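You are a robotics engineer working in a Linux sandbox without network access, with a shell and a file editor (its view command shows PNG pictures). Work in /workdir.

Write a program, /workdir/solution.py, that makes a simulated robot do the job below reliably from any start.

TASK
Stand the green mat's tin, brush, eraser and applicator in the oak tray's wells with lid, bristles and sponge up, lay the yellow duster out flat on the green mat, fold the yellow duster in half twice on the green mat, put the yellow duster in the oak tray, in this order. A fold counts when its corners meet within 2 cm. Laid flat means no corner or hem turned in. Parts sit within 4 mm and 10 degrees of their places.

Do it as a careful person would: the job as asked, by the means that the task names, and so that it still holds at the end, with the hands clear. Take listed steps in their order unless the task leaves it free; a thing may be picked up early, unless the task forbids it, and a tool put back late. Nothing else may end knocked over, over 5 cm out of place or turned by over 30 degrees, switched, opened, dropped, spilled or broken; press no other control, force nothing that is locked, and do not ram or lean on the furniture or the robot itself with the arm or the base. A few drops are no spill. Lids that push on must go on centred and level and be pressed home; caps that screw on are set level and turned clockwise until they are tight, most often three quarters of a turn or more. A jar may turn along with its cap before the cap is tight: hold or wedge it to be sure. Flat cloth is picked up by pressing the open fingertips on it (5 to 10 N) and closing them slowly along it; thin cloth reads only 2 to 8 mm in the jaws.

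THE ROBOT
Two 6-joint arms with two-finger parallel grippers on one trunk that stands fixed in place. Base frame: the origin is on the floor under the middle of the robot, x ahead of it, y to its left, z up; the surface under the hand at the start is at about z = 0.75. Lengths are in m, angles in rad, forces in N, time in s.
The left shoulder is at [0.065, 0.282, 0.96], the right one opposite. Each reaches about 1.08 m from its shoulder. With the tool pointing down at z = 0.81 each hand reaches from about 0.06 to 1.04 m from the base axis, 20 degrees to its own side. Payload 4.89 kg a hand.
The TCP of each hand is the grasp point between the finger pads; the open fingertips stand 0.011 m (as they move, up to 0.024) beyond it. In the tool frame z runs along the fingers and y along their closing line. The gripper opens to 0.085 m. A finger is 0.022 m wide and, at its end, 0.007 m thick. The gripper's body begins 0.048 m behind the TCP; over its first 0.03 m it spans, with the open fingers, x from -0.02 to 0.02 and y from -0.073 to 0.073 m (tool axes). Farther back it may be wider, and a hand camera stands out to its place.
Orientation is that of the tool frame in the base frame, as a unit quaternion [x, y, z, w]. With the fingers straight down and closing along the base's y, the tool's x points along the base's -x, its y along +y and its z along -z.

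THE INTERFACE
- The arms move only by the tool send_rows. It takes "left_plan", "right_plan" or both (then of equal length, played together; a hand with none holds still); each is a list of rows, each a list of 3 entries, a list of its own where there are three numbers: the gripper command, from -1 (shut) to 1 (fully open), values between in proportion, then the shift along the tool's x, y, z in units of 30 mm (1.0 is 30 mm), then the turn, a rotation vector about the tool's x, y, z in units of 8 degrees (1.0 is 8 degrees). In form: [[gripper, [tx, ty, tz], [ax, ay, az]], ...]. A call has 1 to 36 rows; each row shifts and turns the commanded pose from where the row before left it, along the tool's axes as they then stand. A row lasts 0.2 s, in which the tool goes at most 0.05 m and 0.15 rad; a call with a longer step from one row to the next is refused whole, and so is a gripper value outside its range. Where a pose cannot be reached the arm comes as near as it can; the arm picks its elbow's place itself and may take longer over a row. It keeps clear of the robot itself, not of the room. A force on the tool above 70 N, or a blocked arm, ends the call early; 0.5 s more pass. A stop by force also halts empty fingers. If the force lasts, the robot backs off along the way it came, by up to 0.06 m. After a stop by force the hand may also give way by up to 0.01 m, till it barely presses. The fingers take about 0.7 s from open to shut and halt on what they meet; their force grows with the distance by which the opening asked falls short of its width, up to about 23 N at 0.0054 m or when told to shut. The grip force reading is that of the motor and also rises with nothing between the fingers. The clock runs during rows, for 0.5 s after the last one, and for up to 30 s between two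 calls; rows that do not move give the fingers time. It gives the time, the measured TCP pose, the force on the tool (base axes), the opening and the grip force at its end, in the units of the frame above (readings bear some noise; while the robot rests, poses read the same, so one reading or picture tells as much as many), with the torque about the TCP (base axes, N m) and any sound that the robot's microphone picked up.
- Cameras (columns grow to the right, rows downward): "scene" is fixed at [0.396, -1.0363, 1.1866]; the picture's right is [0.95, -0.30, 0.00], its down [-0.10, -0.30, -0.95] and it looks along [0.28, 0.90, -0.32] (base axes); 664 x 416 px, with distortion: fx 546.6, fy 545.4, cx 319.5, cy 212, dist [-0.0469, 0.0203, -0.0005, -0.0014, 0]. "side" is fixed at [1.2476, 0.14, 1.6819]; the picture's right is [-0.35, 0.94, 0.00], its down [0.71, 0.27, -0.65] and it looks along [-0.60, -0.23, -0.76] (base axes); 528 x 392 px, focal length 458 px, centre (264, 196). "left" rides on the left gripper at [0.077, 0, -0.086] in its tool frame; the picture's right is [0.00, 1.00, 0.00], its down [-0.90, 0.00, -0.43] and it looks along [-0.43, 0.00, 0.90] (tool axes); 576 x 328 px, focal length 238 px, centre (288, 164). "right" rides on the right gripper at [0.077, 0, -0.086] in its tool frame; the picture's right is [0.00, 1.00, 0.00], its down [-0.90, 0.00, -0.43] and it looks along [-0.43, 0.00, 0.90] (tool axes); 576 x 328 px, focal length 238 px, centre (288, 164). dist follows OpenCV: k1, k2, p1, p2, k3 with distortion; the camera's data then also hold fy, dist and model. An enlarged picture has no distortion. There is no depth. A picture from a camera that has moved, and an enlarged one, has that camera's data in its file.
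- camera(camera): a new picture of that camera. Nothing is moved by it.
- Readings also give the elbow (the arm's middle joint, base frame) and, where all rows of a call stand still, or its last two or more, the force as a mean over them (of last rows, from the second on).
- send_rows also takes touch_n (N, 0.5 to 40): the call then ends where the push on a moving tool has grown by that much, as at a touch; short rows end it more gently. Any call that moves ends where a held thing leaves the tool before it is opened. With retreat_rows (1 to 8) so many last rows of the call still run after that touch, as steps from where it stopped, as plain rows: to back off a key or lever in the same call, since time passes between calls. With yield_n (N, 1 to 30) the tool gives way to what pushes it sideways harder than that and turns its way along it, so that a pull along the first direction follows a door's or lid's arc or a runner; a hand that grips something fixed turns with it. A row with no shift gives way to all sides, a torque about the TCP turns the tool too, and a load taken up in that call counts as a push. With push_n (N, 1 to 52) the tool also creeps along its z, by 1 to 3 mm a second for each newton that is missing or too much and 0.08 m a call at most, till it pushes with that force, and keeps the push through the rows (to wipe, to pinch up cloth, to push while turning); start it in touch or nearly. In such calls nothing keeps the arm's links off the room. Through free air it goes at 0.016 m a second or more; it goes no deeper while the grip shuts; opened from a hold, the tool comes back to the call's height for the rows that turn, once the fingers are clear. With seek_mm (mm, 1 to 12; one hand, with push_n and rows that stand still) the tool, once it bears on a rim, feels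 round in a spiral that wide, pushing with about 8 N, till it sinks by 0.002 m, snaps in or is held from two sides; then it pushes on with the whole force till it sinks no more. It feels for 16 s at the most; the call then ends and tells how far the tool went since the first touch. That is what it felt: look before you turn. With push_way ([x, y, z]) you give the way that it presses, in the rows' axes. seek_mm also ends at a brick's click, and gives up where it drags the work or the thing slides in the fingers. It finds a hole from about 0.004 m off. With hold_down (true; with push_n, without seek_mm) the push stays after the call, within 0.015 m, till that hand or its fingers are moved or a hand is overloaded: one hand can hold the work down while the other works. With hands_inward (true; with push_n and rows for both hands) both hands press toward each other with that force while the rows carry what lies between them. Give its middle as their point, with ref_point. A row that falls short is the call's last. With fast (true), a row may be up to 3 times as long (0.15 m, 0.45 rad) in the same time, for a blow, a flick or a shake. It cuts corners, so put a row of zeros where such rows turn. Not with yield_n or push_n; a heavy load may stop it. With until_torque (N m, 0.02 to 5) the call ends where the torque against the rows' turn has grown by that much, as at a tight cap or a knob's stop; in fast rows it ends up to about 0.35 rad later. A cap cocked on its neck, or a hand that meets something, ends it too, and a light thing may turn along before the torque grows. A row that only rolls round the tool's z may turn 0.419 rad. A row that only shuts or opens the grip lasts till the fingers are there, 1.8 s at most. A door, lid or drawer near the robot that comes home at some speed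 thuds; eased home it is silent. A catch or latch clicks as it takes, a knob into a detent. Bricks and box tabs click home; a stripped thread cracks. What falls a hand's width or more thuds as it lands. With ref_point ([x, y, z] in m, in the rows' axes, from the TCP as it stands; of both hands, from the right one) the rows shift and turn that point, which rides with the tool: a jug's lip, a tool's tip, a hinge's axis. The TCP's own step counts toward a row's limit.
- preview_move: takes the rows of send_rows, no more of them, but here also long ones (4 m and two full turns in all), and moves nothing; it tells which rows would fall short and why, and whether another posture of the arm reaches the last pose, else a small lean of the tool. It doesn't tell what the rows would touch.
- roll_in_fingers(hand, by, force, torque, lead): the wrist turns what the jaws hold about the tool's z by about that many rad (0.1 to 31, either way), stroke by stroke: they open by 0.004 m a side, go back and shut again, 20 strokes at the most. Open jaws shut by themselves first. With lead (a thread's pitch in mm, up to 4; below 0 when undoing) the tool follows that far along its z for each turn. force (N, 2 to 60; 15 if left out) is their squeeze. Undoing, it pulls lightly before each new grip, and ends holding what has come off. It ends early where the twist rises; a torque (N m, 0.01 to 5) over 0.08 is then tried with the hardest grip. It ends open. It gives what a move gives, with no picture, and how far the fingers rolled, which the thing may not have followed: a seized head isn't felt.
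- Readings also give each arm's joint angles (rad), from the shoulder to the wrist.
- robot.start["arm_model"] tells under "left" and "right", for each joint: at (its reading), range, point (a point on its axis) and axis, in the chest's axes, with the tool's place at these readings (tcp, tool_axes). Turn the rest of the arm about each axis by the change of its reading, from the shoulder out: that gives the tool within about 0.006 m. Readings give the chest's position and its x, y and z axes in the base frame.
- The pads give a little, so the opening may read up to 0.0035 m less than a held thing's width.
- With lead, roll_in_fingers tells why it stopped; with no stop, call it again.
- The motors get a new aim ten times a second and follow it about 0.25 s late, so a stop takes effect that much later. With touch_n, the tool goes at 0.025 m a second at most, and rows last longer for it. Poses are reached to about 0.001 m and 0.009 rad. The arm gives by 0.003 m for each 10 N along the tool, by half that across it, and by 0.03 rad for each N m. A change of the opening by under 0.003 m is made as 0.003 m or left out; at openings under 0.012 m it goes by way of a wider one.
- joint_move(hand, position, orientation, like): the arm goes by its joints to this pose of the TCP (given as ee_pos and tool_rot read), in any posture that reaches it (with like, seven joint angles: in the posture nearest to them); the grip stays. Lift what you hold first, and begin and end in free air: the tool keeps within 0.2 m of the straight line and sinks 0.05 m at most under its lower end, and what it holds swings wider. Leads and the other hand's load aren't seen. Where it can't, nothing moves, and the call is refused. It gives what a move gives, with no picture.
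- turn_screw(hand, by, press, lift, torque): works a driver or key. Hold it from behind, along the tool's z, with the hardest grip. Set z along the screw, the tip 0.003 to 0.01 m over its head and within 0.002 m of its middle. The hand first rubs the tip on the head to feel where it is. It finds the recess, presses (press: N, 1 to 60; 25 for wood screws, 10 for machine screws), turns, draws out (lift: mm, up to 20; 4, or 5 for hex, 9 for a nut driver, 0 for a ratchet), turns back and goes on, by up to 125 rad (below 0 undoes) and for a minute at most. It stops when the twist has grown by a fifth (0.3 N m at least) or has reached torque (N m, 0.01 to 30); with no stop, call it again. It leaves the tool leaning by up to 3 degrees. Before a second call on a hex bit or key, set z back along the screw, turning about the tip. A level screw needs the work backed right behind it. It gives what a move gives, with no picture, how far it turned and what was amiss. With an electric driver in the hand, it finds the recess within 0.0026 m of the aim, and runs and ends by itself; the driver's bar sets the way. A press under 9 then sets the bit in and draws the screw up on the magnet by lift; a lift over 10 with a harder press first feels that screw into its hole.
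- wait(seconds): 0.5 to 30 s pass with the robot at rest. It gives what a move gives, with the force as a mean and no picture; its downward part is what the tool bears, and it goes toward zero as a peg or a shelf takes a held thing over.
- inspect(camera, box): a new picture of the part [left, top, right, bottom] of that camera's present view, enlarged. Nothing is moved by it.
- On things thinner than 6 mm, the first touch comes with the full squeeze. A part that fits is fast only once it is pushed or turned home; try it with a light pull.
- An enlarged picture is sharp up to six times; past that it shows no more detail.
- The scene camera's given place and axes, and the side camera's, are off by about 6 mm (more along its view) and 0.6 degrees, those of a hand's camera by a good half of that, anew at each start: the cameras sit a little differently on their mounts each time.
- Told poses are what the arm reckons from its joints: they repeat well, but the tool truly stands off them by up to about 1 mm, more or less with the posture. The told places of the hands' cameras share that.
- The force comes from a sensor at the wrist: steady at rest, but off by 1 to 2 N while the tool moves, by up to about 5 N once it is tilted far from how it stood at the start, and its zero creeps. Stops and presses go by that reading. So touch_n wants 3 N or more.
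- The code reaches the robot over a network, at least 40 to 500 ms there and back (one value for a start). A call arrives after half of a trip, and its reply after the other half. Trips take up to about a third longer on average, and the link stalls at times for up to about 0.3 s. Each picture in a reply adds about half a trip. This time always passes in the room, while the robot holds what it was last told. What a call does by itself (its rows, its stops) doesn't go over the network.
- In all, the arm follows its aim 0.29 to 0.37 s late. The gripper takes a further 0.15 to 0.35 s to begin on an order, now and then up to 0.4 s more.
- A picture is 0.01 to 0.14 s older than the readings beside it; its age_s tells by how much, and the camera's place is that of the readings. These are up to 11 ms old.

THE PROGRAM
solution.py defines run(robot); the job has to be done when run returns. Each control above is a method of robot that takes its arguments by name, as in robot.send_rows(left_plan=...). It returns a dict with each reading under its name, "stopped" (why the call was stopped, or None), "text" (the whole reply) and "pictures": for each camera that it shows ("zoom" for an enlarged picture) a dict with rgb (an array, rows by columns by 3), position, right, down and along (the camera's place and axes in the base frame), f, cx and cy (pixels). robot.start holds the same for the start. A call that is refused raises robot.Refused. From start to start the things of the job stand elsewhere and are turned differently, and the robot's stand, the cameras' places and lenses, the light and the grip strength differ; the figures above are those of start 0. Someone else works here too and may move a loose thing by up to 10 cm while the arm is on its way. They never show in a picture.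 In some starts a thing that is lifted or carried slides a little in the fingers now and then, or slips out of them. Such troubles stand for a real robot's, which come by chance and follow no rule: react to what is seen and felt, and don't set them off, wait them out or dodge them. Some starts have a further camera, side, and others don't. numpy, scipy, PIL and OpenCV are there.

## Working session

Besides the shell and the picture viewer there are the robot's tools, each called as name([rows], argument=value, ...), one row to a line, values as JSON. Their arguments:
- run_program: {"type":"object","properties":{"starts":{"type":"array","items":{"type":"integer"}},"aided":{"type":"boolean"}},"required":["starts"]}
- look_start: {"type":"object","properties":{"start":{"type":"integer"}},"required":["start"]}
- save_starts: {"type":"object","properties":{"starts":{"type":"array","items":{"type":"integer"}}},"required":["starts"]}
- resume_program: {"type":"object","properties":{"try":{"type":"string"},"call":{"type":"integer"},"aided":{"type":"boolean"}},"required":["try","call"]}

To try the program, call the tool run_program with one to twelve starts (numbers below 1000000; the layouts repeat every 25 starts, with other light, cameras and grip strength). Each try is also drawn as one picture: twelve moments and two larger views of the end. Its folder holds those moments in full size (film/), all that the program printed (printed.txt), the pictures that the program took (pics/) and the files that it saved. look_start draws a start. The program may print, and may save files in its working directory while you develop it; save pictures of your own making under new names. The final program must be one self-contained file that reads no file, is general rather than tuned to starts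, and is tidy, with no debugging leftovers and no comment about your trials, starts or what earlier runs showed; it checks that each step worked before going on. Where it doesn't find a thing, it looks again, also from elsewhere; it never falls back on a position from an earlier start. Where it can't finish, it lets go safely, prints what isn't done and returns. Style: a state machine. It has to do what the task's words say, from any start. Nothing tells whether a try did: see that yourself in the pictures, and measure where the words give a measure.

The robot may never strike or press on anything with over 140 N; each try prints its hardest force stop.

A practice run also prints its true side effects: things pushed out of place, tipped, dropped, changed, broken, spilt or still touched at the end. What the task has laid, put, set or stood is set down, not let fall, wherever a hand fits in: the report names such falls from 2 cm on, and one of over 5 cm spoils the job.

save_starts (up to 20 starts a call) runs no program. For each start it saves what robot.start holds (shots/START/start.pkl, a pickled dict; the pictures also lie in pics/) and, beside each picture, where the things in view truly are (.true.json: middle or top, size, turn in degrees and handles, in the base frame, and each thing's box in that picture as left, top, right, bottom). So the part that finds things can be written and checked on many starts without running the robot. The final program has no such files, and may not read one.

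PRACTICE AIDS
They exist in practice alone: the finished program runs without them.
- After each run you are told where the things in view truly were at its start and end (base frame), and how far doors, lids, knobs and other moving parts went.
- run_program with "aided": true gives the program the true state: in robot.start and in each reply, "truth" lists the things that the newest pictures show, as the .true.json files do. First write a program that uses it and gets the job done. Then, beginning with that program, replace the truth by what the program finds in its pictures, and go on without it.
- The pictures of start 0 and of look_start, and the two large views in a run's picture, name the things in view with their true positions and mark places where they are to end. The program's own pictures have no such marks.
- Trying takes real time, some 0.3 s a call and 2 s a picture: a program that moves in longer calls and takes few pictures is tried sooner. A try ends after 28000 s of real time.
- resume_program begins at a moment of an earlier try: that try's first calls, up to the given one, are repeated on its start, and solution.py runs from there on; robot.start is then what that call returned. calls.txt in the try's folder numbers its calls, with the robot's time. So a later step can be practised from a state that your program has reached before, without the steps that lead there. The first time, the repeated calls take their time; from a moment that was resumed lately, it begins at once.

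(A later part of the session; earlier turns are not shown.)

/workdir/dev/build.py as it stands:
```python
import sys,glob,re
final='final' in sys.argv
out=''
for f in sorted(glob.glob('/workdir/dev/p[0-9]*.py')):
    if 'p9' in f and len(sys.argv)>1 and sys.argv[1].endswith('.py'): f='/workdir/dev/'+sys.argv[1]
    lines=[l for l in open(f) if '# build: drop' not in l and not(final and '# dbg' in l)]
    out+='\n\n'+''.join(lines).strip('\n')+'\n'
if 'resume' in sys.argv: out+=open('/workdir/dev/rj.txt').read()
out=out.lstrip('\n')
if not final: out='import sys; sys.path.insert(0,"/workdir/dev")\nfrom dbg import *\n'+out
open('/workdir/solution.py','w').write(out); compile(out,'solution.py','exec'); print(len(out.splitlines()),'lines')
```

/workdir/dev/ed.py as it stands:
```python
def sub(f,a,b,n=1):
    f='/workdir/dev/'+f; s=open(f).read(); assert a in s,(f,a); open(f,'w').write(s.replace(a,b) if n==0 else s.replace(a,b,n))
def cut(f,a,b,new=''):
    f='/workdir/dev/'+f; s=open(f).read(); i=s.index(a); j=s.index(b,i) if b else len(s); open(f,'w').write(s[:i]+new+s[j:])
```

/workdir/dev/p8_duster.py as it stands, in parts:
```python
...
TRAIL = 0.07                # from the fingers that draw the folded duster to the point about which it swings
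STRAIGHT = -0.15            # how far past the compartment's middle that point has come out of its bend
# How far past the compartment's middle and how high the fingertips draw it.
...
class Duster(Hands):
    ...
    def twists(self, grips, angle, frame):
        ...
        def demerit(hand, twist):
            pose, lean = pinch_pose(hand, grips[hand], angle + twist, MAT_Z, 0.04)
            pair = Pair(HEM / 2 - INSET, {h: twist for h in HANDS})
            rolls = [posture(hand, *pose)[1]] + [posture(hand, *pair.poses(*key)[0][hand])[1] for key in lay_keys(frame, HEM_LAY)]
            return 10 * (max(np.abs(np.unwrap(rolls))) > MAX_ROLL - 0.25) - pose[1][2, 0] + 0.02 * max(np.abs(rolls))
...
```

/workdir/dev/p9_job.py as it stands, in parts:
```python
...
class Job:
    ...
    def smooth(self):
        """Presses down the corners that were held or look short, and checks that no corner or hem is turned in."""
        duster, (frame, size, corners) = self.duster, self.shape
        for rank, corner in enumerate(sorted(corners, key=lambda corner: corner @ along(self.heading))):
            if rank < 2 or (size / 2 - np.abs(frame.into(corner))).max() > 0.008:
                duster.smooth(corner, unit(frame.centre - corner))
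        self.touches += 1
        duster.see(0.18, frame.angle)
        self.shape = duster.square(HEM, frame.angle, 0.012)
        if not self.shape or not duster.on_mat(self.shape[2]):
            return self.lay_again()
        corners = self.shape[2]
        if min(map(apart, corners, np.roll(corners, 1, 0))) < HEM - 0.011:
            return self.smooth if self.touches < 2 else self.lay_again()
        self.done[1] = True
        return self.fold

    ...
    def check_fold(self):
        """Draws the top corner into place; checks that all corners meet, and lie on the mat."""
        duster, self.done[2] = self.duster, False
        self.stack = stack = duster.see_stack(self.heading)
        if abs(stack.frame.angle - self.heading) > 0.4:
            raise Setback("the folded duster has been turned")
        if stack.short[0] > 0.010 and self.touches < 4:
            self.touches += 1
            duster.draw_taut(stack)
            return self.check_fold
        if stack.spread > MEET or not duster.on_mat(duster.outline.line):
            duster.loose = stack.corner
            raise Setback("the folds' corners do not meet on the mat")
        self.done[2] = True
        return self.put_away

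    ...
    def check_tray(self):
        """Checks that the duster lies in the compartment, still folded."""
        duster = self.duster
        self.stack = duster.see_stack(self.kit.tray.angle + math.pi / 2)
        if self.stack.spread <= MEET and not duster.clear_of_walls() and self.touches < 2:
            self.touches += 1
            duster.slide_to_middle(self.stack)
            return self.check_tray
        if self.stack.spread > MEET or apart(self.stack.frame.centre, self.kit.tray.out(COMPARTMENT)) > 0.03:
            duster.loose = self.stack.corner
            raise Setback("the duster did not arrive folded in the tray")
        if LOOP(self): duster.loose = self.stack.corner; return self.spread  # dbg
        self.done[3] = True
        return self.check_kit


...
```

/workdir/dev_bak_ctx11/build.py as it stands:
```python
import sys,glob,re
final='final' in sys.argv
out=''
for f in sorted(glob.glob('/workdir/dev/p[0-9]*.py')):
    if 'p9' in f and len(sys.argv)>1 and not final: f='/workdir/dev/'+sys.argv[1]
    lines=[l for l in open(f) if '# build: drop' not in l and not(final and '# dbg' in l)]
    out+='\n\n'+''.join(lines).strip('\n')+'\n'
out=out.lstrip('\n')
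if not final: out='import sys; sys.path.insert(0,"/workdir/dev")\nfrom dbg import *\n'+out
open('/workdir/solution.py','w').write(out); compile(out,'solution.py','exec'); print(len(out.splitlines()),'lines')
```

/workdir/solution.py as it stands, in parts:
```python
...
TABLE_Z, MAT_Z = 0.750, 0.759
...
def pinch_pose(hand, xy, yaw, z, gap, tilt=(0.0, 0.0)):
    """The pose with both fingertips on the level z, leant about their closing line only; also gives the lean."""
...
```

```bash
cd /workdir/dev; sed -n 231,430p p8*.py; cat dbg.py
```

```text
    def best_hem(self):
        """The best hem that both hands can pinch, or None; the far one was not held last, and so is the cleanest."""
        options = []
        for hem in self.outline.hems():
            grips = [hem.spot(hand, *PINCHES[0][:2]) for hand in HANDS]
            lean = max(pinch_pose(hand, xy, hem.angle + math.pi / 2, MAT_Z, 0.04)[1] for hand, xy in zip(HANDS, grips))
            note("hem", hem.flaw, hem.length, lean, *grips, hem.inward)  # dbg
            if lean < 0.6 and all(self.free_to_pinch(xy) and self.kit.mat.into(xy)[0] > -0.24 for xy in grips):
                options.append((hem.flaw + 0.02 * lean + (0.05 if self.opened() else 0.012) * hem.inward[0], hem))
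        return min(options, key=lambda option: option[0])[1] if options else None

    def lay_by_hem(self, hem):
        """Lays the duster out by a hem: flat on the mat by a clean far one, else so that the far one is in reach next."""
        allowed = 0.035 if self.outline.area > 0.88 * HEM ** 2 else 0.025
        clean = self.opened() and hem.flaw < allowed and hem.inward @ along(hem.angle) < 0
        frame = self.flat_place(0.0, 0.0) if clean else self.flat_place(HEM / 2 - 0.02, 0.1)
        note("lay", clean, self.kit.mat.into(frame.centre), math.degrees(frame.angle), hem.length)  # dbg
        tries = {hand: [(hem.spot(hand, aside, inside), gap) for aside, inside, gap in PINCHES[not self.opened() and corner.angle > 1.2:]]
                 for hand, corner in hem.corners.items()}
        angle = frame.angle + wrap(hem.angle - frame.angle)
        twists = self.twists({hand: tries[hand][0][0] for hand in HANDS}, angle, frame)
        self.pinch(tries, {hand: angle + twists[hand] for hand in HANDS})
        self.lift_and_lay(twists, hem.inward * 0.09, min(0.03, HEM - hem.length), frame, HEM_LAY)
        self.slide_out({hand: frame.axes[0] for hand in HANDS})
        return frame.angle

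    def smooth(self, corner, inward):
        """Lays a curled corner down with a slanting stroke outward, if a hand reaches it."""
        way = [at(corner + inside * inward, height) for inside, height in ((0.04, 0.028), (0.02, 0.009), (0.01, 0.004))]
        for hand in (nearer_hand(corner), OTHER[nearer_hand(corner)]):
            ahead = heading(outward(hand, corner))
            yaw = ahead + wrap(heading(inward) - ahead, math.pi)
            if pinch_pose(hand, corner, yaw, TRAVEL_Z, 0.0)[1] < 0.8:
                return self.stroke(hand, yaw, way)

    # ---- folding

    def fold_across(self, corners):
        """Lifts the flat duster by the middles of its side hems, so that it hangs in two halves, and lays it down.

        The strip then runs away from the robot, and the left hand keeps hold of its near end; gives its heading.
        """
        right, left = corners[:2].mean(0), corners[2:].mean(0)
        inset = 0.012 * unit(left - right)
        x = max(-0.04, 0.73 - self.kit.mat.centre[0])
        strip = self.best_place(self.leftmost((HEM, HEM / 2), x, angle, 0.04) for angle in (-0.2, 0.0, -0.4))
        note("strip", self.kit.mat.into(strip.centre), strip.angle)  # dbg
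        self.pinch({"right": [(right + inset, 0.04)], "left": [(left - inset, 0.04)]}, dict.fromkeys(HANDS, heading(-inset)))
        self.lift_and_lay(dict.fromkeys(HANDS, -math.pi / 2), 0.0, 0.0, Frame(strip.centre, strip.angle + math.pi / 2), FOLD_LAY)
        self.slide_out({"right": -strip.axes[1]})
        truth(self.rig, "strip")  # dbg
        return strip.angle

    def take_double_corner(self, angle):
        """Lifts the first fold's held end until the two corners beside it hang free, clamps these and swings them out."""
        rig, held = self.rig, Frame(self.tips("left")[:2], angle)
        lift = [leant("left", at(held.out((x, y)), MAT_Z + z), angle, -lean * held.axes[1])[0] for x, y, z, lean in FLAG_LIFT]
        clamp = at(held.out(np.add(FLAG_LIFT[-1][:2], (-0.024, 0.005))), MAT_Z + FLAG_LIFT[-1][2] - 0.11)
        before, rot = self.reach_under(clamp, angle + FLAG_TURN, 0.08, 0.5)
        aside = at(-0.12 * held.axes[1], 0.12)
        rig.play(rig.route({"right": [(rig.aim["right"][0] + aside, rig.aim["right"][1]), (before + aside, rot),
                                      (before + 0.06 * UP, rot), (before, rot)]}), {"right": [OPEN]})
        self.move({"left": lift + lift[-1:] * 3}, 0.015)
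        note("flag", self.tips("left"), clamp); self.eyes.look("right"); truth(rig, "flag")  # dbg
        self.move({"right": [self.reach_under(clamp, angle + FLAG_TURN, 0.0, 0.5)] * 2}, 0.02)
        rig.fingers(["right"], [0.0])
        note("clamp", self.tips("right"), rig.gap("right")); self.eyes.look("right"); truth(rig, "clamp")  # dbg
        self.holding(*HANDS)
        clear = self.tips("left") + at(-0.08 * held.axes[1], -0.08)
        self.move({"right": [leant("right", clear, angle + math.pi / 4, 0.9 * along(angle + 0.2))[0]]}, 0.015)

    def carry_end(self, end, width, keys):
        """Moves the strip's held end through keys, which count from the frame of the end that rests."""
        ways = {hand: [] for hand in HANDS}
        for forward, height, lean in keys:
            left = at(end.out((forward + 0.012, min(0.132 - width / 2, width / 2 - 0.012))), MAT_Z + height)
            right = at(end.out((forward + 0.026, 0.009 - width / 2)), MAT_Z + height)
            ways["left"].append(leant("left", left, end.angle, -0.7 * end.axes[1])[0])
            ways["right"].append(leant("right", right, end.angle + math.pi / 2 - SKEW, lean * along(end.angle - SKEW))[0])
        self.move(ways, 0.015)
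        self.holding(*HANDS)

    def resting_end(self, end):
        """The frame and the width of the strip's end that lies on the mat, near the frame `end`."""
        z = MAT_Z + 0.003
        blob = spot_duster([self.eyes.look("left", at(end.centre, z), 0.11)], self.kit.tray, end.centre, 0.16, z)
        if not blob:
            raise Setback("the strip's end is not seen on the mat")
        outline = Outline(blob)
        pairs = [outline.double_corner(end.out((0.0, side * HEM / 4)), end.angle + side * 0.75 * math.pi) for side in (-1, 1)]
        right, left = np.mean(pairs, 1)
        note("resting", right, left, end.into(right) * 1000, end.into(left) * 1000, apart(right, left), "stagger", apart(*pairs[0]))  # dbg
        if apart((right + left) / 2, end.centre) > 0.05 or abs(apart(right, left) - HEM / 2) > 0.025 or apart(*pairs[0]) > 0.017:
            raise Setback("the strip's end did not come to lie straight")
        return Frame((right + left) / 2, heading(-across(left - right))), apart(right, left)

    def fold_along(self):
        """Lifts the strip, combs its free end over the table's edge, lays half of it down and brings the held end back."""
        spot = self.best_place([self.leftmost((HEM / 2 + 0.04, HEM / 2), -0.1, 0.0, 0.045)])
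        end = Frame(spot.out((-HEM / 4, 0.0)), spot.angle)
        self.carry_end(end, HEM / 2, END_LAY[:2])
        self.rig.robot.wait(seconds=1)
        truth(self.rig, "hang")  # dbg
        self.carry_end(end, HEM / 2, END_LAY[2:])
        self.place = spot.centre
        truth(self.rig, "hover")  # dbg
        end, width = self.resting_end(end)
        self.carry_end(end, width, END_RETURN)
        note("down", self.tips("left"), self.tips("right")); truth(self.rig, "down")  # dbg
        self.slide_out({"left": -end.axes[1], "right": along(end.angle - SKEW)})
        self.place = end.out((HEM / 4, 0.0))
        return end.angle

    def draw_taut(self, stack):
        """Draws the second fold's slack out of the top layer, so that its corner comes over the others."""
        frame = stack.frame
        place = frame.out(stack.short + (0.028, 0.022) - stack.size / 2)
        self.stroke("right", frame.angle - math.pi / 2, [at(place + 0.01 * frame.axes[0], 0.035), at(place, 0.005)],
                    -min(0.02, stack.short[0] - 0.002) * frame.axes[0])

    # ---- putting away

    def sled_way(self, stack, size, aside):
        """The places and headings by which the stack's fold, held `aside` from its middle, is drawn into the tray."""
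        lane = Frame(self.kit.tray.out(COMPARTMENT), self.kit.tray.angle + math.pi / 2)
        start = stack.out((size[0] / 2 - BITE - TRAIL, 0.0))
        ahead = lane.into(start)[1] / -(stack.axes[0] @ lane.axes[1])
        bend, straight = start + ahead * stack.axes[0], lane.out((STRAIGHT, 0.0))
        ease = bend - min(ahead, 1.3 * apart(bend, straight)) * stack.axes[0]
        trail = [(start, stack.axes[0])]
        trail += [((1 - t) ** 2 * ease + 2 * t * (1 - t) * bend + t * t * straight, unit((1 - t) * (bend - ease) + t * (straight - bend)))
                  for t in np.linspace(0, 1, 9)]
        trail += [(lane.out((s - TRAIL, 0.0)), lane.axes[0]) for s, _ in TRAY_LAY[2:]]
        tips = [xy + TRAIL * way + aside * across(way) for xy, way in trail]
        return [(at(tip, np.interp(lane.into(tip)[0], *zip(*TRAY_LAY))), heading(way)) for tip, (_, way) in zip(tips, trail)]

    def towing(self, stack, hand, twist, aside):
        """A hand's poses, and their strains, as it draws the stack into the tray."""
        return zip(*[squarely(hand, tip, angle + twist) for tip, angle in self.sled_way(stack.frame, stack.size, aside)])

    def take_stack(self, stack):
        """Pinches the stack by its second fold with the hand that can best draw it into the tray; gives that and its twist."""
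        def demerit(hand, twist):
            poses, strains = self.towing(stack, hand, twist, 0.0)
            rolls = np.unwrap([posture(hand, *pose)[1] for pose in poses])
            camera = min((p + rot @ CAMERA_AT)[2] for p, rot in poses[-4:])
            return (10 * (np.abs(rolls).max() > MAX_ROLL) + max(strains) + 10 * max(0.0, 0.865 - camera)
                    + pinch_pose(hand, fold, frame.angle + twist, MAT_Z, 0.04)[1] / 2)

        frame, fold = stack.frame, stack.frame.out((stack.size[0] / 2, 0.0))
        hand, twist = min(((hand, twist) for hand in HANDS for twist in (-math.pi / 2, math.pi / 2)), key=lambda way: demerit(*way))
        self.pinch_fold(hand, fold, -frame.axes[0], frame.angle + twist, SPARE + 0.8 * min(0.01, stack.short[0]))
        note("sled", hand, twist, demerit(hand, twist), frame.into(self.tips(hand)[:2])); truth(self.rig, "pinched")  # dbg
        return hand, twist

    def put_away(self, stack):
        """Draws the stack by its second fold into the tray, low enough that it never hangs."""
        hand, twist = self.take_stack(stack)
        poses, _ = self.towing(stack, hand, twist, stack.frame.into(self.tips(hand)[:2])[1])
        self.place = None
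        self.move({hand: poses}, 0.012)
        truth(self.rig, "in")  # dbg
        self.holding(hand)
        self.rig.fingers([hand], [0.02])
        self.shift([hand], *[at(0.005 * self.kit.tray.axes[1], rise) for rise in (0.03, 0.08)])
        self.place = self.kit.tray.out(COMPARTMENT)

    def clear_of_walls(self):
        """Whether the outline lies on the floor of the tray's compartment."""
        return (np.abs(self.kit.tray.into(self.outline.line) - COMPARTMENT) - COMPARTMENT_SIZE / 2).max() < -0.002

    def slide_to_middle(self, stack):
        """Slides the whole stack, with a finger pressed on it, to the middle of the compartment."""
        middle = self.kit.tray.out(COMPARTMENT)
        pull = capped(middle - stack.frame.centre, 0.04)
        hand = nearer_hand(middle)
        self.stroke(hand, heading(outward(hand, middle)), [at(middle - pull, height) for height in (0.05, 0.008)], pull)
        self.place = middle

    def let_go(self):
        """Sets down whatever the hands hold of the duster, and opens them."""
        rig = self.rig
        holders = sorted(filter(self.holds, HANDS), key=lambda hand: -self.tips(hand)[2])
        if holders and self.tips(holders[0])[2] > MAT_Z + 0.11:
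            if len(holders) > 1:
                self.hand_over(holders[1])
            self.set_down(holders[0])
            self.place = self.kit.mat.out((-0.07, -0.08))
        elif holders:
            rig.play(rig.route({h: [(rig.aim[h][0] - max(0.0, self.tips(h)[2] - MAT_Z - 0.02) * UP, rig.aim[h][1])] for h in holders},
                               0.01), touch_n=5)
        rig.fingers(HANDS, [0.04])
        self.lift(HANDS, 0.06)
import json, time, numpy as np, cv2, os
class Spy:
    """logs calls"""
    def __init__(s,robot):
        s._r=robot; s.start=robot.start; s.Refused=robot.Refused; s.n=0; s.f=open('log.txt','w'); s.truth={}; s.t0=time.time(); s._note(robot.start); s.time=robot.start.get('time',0)
    def _note(s,r):
        for t in r.get('truth',[]) or []:
            if 'centre' in t: s.truth[t['name']]=t
        s.time=r.get('time',getattr(s,'time',0))
    def __getattr__(s,name):
        fn=getattr(s._r,name)
        def call(**kw):
            s.n+=1; t=time.time()
            r=fn(**kw); s._note(r)
            short={k:(len(v) if k.endswith('_plan') else v) for k,v in kw.items()}
            keys=[k for k in r if k not in('text','truth','pictures') and not any(x in k for x in('elbow','chest','allow','torque','tool_rot','angles'))]
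            s.f.write(f'{s.n} {name} {short} real={time.time()-t:.1f} '+' '.join(f'{k}={r[k]}' for k in keys)+'\n'); s.f.flush()
            return r
        return call
    def thing(s,name):
        return next(t for n,t in s.truth.items() if name in n)
def cl(rig,tag,cam='side'):
    r=rig.robot.camera(camera=cam); t=rig.robot.thing('duster')
    print('%s [call %d t=%.0f]'%(tag,rig.robot.n,rig.robot.time), t['own_corners'],t['lies_open'],t['top_z'],'gaps',rig.gap('left'),rig.gap('right'))
    return np.array(t['own_corners'])
SPY=[None]
_init=Spy.__init__
def _reg(s,robot): _init(s,robot); SPY[0]=s
Spy.__init__=_reg
def _fmt(v):
    if isinstance(v,(float,np.floating)): return '%.4g'%v if abs(v)<100 else '%.1f'%v
    if isinstance(v,(np.ndarray,list,tuple)): return '['+' '.join(_fmt(x) for x in v)+']'
    return str(v)
def note(*a):
    s=SPY[0]; line=(f'{s.n} t={s.time:.0f} ' if s else '')+' '.join(_fmt(v) for v in a)
    if s: open('notes.txt','a').write(line+'\n')
    else: print(line)
def truth(rig,tag):
    if NOTRUTH[0]: return
    sp=rig.robot
    if not any('duster' in n for n in sp.truth): return
    r=sp.camera(camera='scene'); t=sp.thing('duster'); C=np.array(t['own_corners'])
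    d=lambda i,j:np.linalg.norm(C[i]-C[j])*1000
    note('   TRUTH',tag,np.round(C*1000).astype(int).tolist(),'open',t['lies_open'],'top',t['top_z'],'d01 12 23 30 02 13',[int(round(d(*k))) for k in((0,1),(1,2),(2,3),(3,0),(0,2),(1,3))])
    return C
NOTRUTH=[0]
CAP=1250
def LOOP(job):
    note('WHOLE JOB DONE'); return job.rig.robot.time<CAP-380
_n=[0]
def TILT(d):
    _n[0]+=1
    return (0.05,0.015)[(int(d.eyes.error['left'][0]*1e6)+_n[0])%2]
```

```bash
cd /workdir/dev; cat > /tmp/ed100.py <<'EOF'
from ed import *
sub('p8_duster.py','STRAIGHT = -0.15            # how','STRAIGHT = -0.195           # how')
EOF
PYTHONPATH=.:$PYTHONPATH python3 /tmp/ed100.py; python3 build.py final; cd /workdir; cat > /tmp/unused.py <<'EOF'
import ast,re,collections
src=open('/workdir/solution.py').read(); t=ast.parse(src)
defs=set(); uses=collections.Counter(); stores=collections.Counter()
for n in ast.walk(t):
    if isinstance(n,(ast.FunctionDef,ast.ClassDef)): defs.add(n.name)
    if isinstance(n,ast.Name):
        (uses if isinstance(n.ctx,ast.Load) else stores)[n.id]+=1
    if isinstance(n,ast.Attribute):
        (uses if isinstance(n.ctx,ast.Load) else stores)[n.attr]+=1
print('unused defs',[d for d in defs if not uses[d]])
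print('unused stores',[d for d in stores if not uses[d]])
for f in ast.walk(t):
    if isinstance(f,ast.FunctionDef):
        ld={n.id for n in ast.walk(f) if isinstance(n,ast.Name) and isinstance(n.ctx,ast.Load)}
        st={n.id for n in ast.walk(f) if isinstance(n,ast.Name) and isinstance(n.ctx,ast.Store)}|{a.arg for a in f.args.args}
        u=st-ld-{'_','self'}
        if u: print(f.name,u)
print('longest',sorted(((len(l),i+1) for i,l in enumerate(src.splitlines())),reverse=True)[:12])
print(sum(len(l)>130 for l in src.splitlines()), sum(len(l)>120 for l in src.splitlines()))
print(re.findall(r'.*(?:note\(|truth|dbg|pickle|open\().*',src))
EOF
python3 /tmp/unused.py; ls /workdir; ls -d /workdir/*/ | head; nproc; cat /tmp/s2.py
```

```text
1877 lines
unused defs ['bristly']
unused stores ['wood', 'pale', 'black', '_']
twists {'lean'}
demerit {'lean'}
longest [(138, 1624), (138, 1519), (138, 1013), (136, 833), (134, 1681), (134, 1398), (132, 1644), (131, 1414), (131, 1263), (131, 1239), (130, 1487), (130, 1421)]
10 42
[]
dev
dev_bak_ctx11
dev_bak_ctx5
dev_bak_ctx7
dev_bak_ctx8
pics
runs
shots
solution.py
start0
tools_show.py
/workdir/dev/
/workdir/dev_bak_ctx11/
/workdir/dev_bak_ctx5/
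/workdir/dev_bak_ctx7/
/workdir/dev_bak_ctx8/
/workdir/pics/
/workdir/runs/
/workdir/shots/
/workdir/start0/
2
import glob,json,sys,numpy as np,math,re
def arr(l): return np.array(json.loads(l[l.index('[['):l.index(']]')+2].replace(' ',',')),float)
for pat in sys.argv[1:]:
 for f in sorted(glob.glob('/workdir/runs/%s*/notes.txt'%pat)):
    T={}; last=None
    for l in open(f):
        w=l.split()
        if w[2]=='box': ang=math.radians(float(w[5]))
        if w[2]=='loose': short=l[l.index('['):l.index(']')+1]
        if w[2]=='TRUTH' and w[3]=='strip': S=arr(l); o=np.argsort(S[:,0]); near=sorted(o[:2],key=lambda i:-S[i,2]); far=[next(j for j in o[2:] if (j-i)%4 in(1,3)) for i in near]; order=[near[1],near[0],far[0],far[1]]
        if w[2]=='TRUTH' and w[3]=='loose': last=arr(l)
        if w[2]=='fold' and w[3]=='pinched': T={'before':(last,ang),'gap':w[5],'short':short}
        if w[2]=='sled': T['sled']=' '.join(w[3:6])
        if w[2]=='TRUTH' and w[3]=='pinched' and T: T['pin']=(arr(l),ang)
        if w[2]=='TRUTH' and w[3]=='in' and T:
            T['in']=(arr(l),math.pi/2)
            def rel(k):
                C,a=T[k]; C=C[order][:,:2]; C=C-C[3]; R=np.array([[math.cos(a),math.sin(a)],[-math.sin(a),math.cos(a)]]); return ' '.join('%d,%d'%tuple(np.round(R@c)) for c in C[:3])
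            print(f.split('/')[-2][:3],f.split('/')[-2][9:],T['sled'],'gap',T['gap'],'short',T['short'],'| before',rel('before'),'| pinched',rel('pin'),'| in',rel('in'),'| at',T['before'][0][0,:2]); T={}
```

```bash
cd /workdir/dev; cat > /tmp/ed101.py <<'EOF'
from ed import *
sub('p8_duster.py','pose, lean = pinch_pose(hand, grips[hand], angle + twist, MAT_Z, 0.04)','pose, _ = pinch_pose(hand, grips[hand], angle + twist, MAT_Z, 0.04)')
sub('p9_job.py','''        self.done[1] = True
''','''        print(f"The duster lies flat, {self.shape[1][0]:.3f} by {self.shape[1][1]:.3f} m.")
        self.done[1] = True
''')
sub('p9_job.py','''        self.done[2] = True
''','''        print(f"The duster lies folded on the mat, its corners within {stack.spread:.3f} m.")
        self.done[2] = True
''')
sub('p9_job.py','''        self.done[3] = True
''','''        print(f"The duster lies in the tray, its corners within {self.stack.spread:.3f} m.")
        self.done[3] = True
''')
EOF
PYTHONPATH=.:$PYTHONPATH python3 /tmp/ed101.py; python3 build.py final; head -12 /workdir/solution.py; tail -8 /workdir/solution.py; cp /workdir/solution.py /workdir/dev/final_A.txt
```

```text
1880 lines
import contextlib
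import math

import cv2
import numpy as np
from scipy import ndimage, optimize
from scipy.spatial.transform import Rotation

# ---------------------------------------------------------------- geometry

HANDS = ("left", "right")
OTHER = {"left": "right", "right": "left"}
            raise Setback("the duster did not arrive folded in the tray")
        print(f"The duster lies in the tray, its corners within {self.stack.spread:.3f} m.")
        self.done[3] = True
        return self.check_kit


def run(robot):
    Job(robot).run()
```

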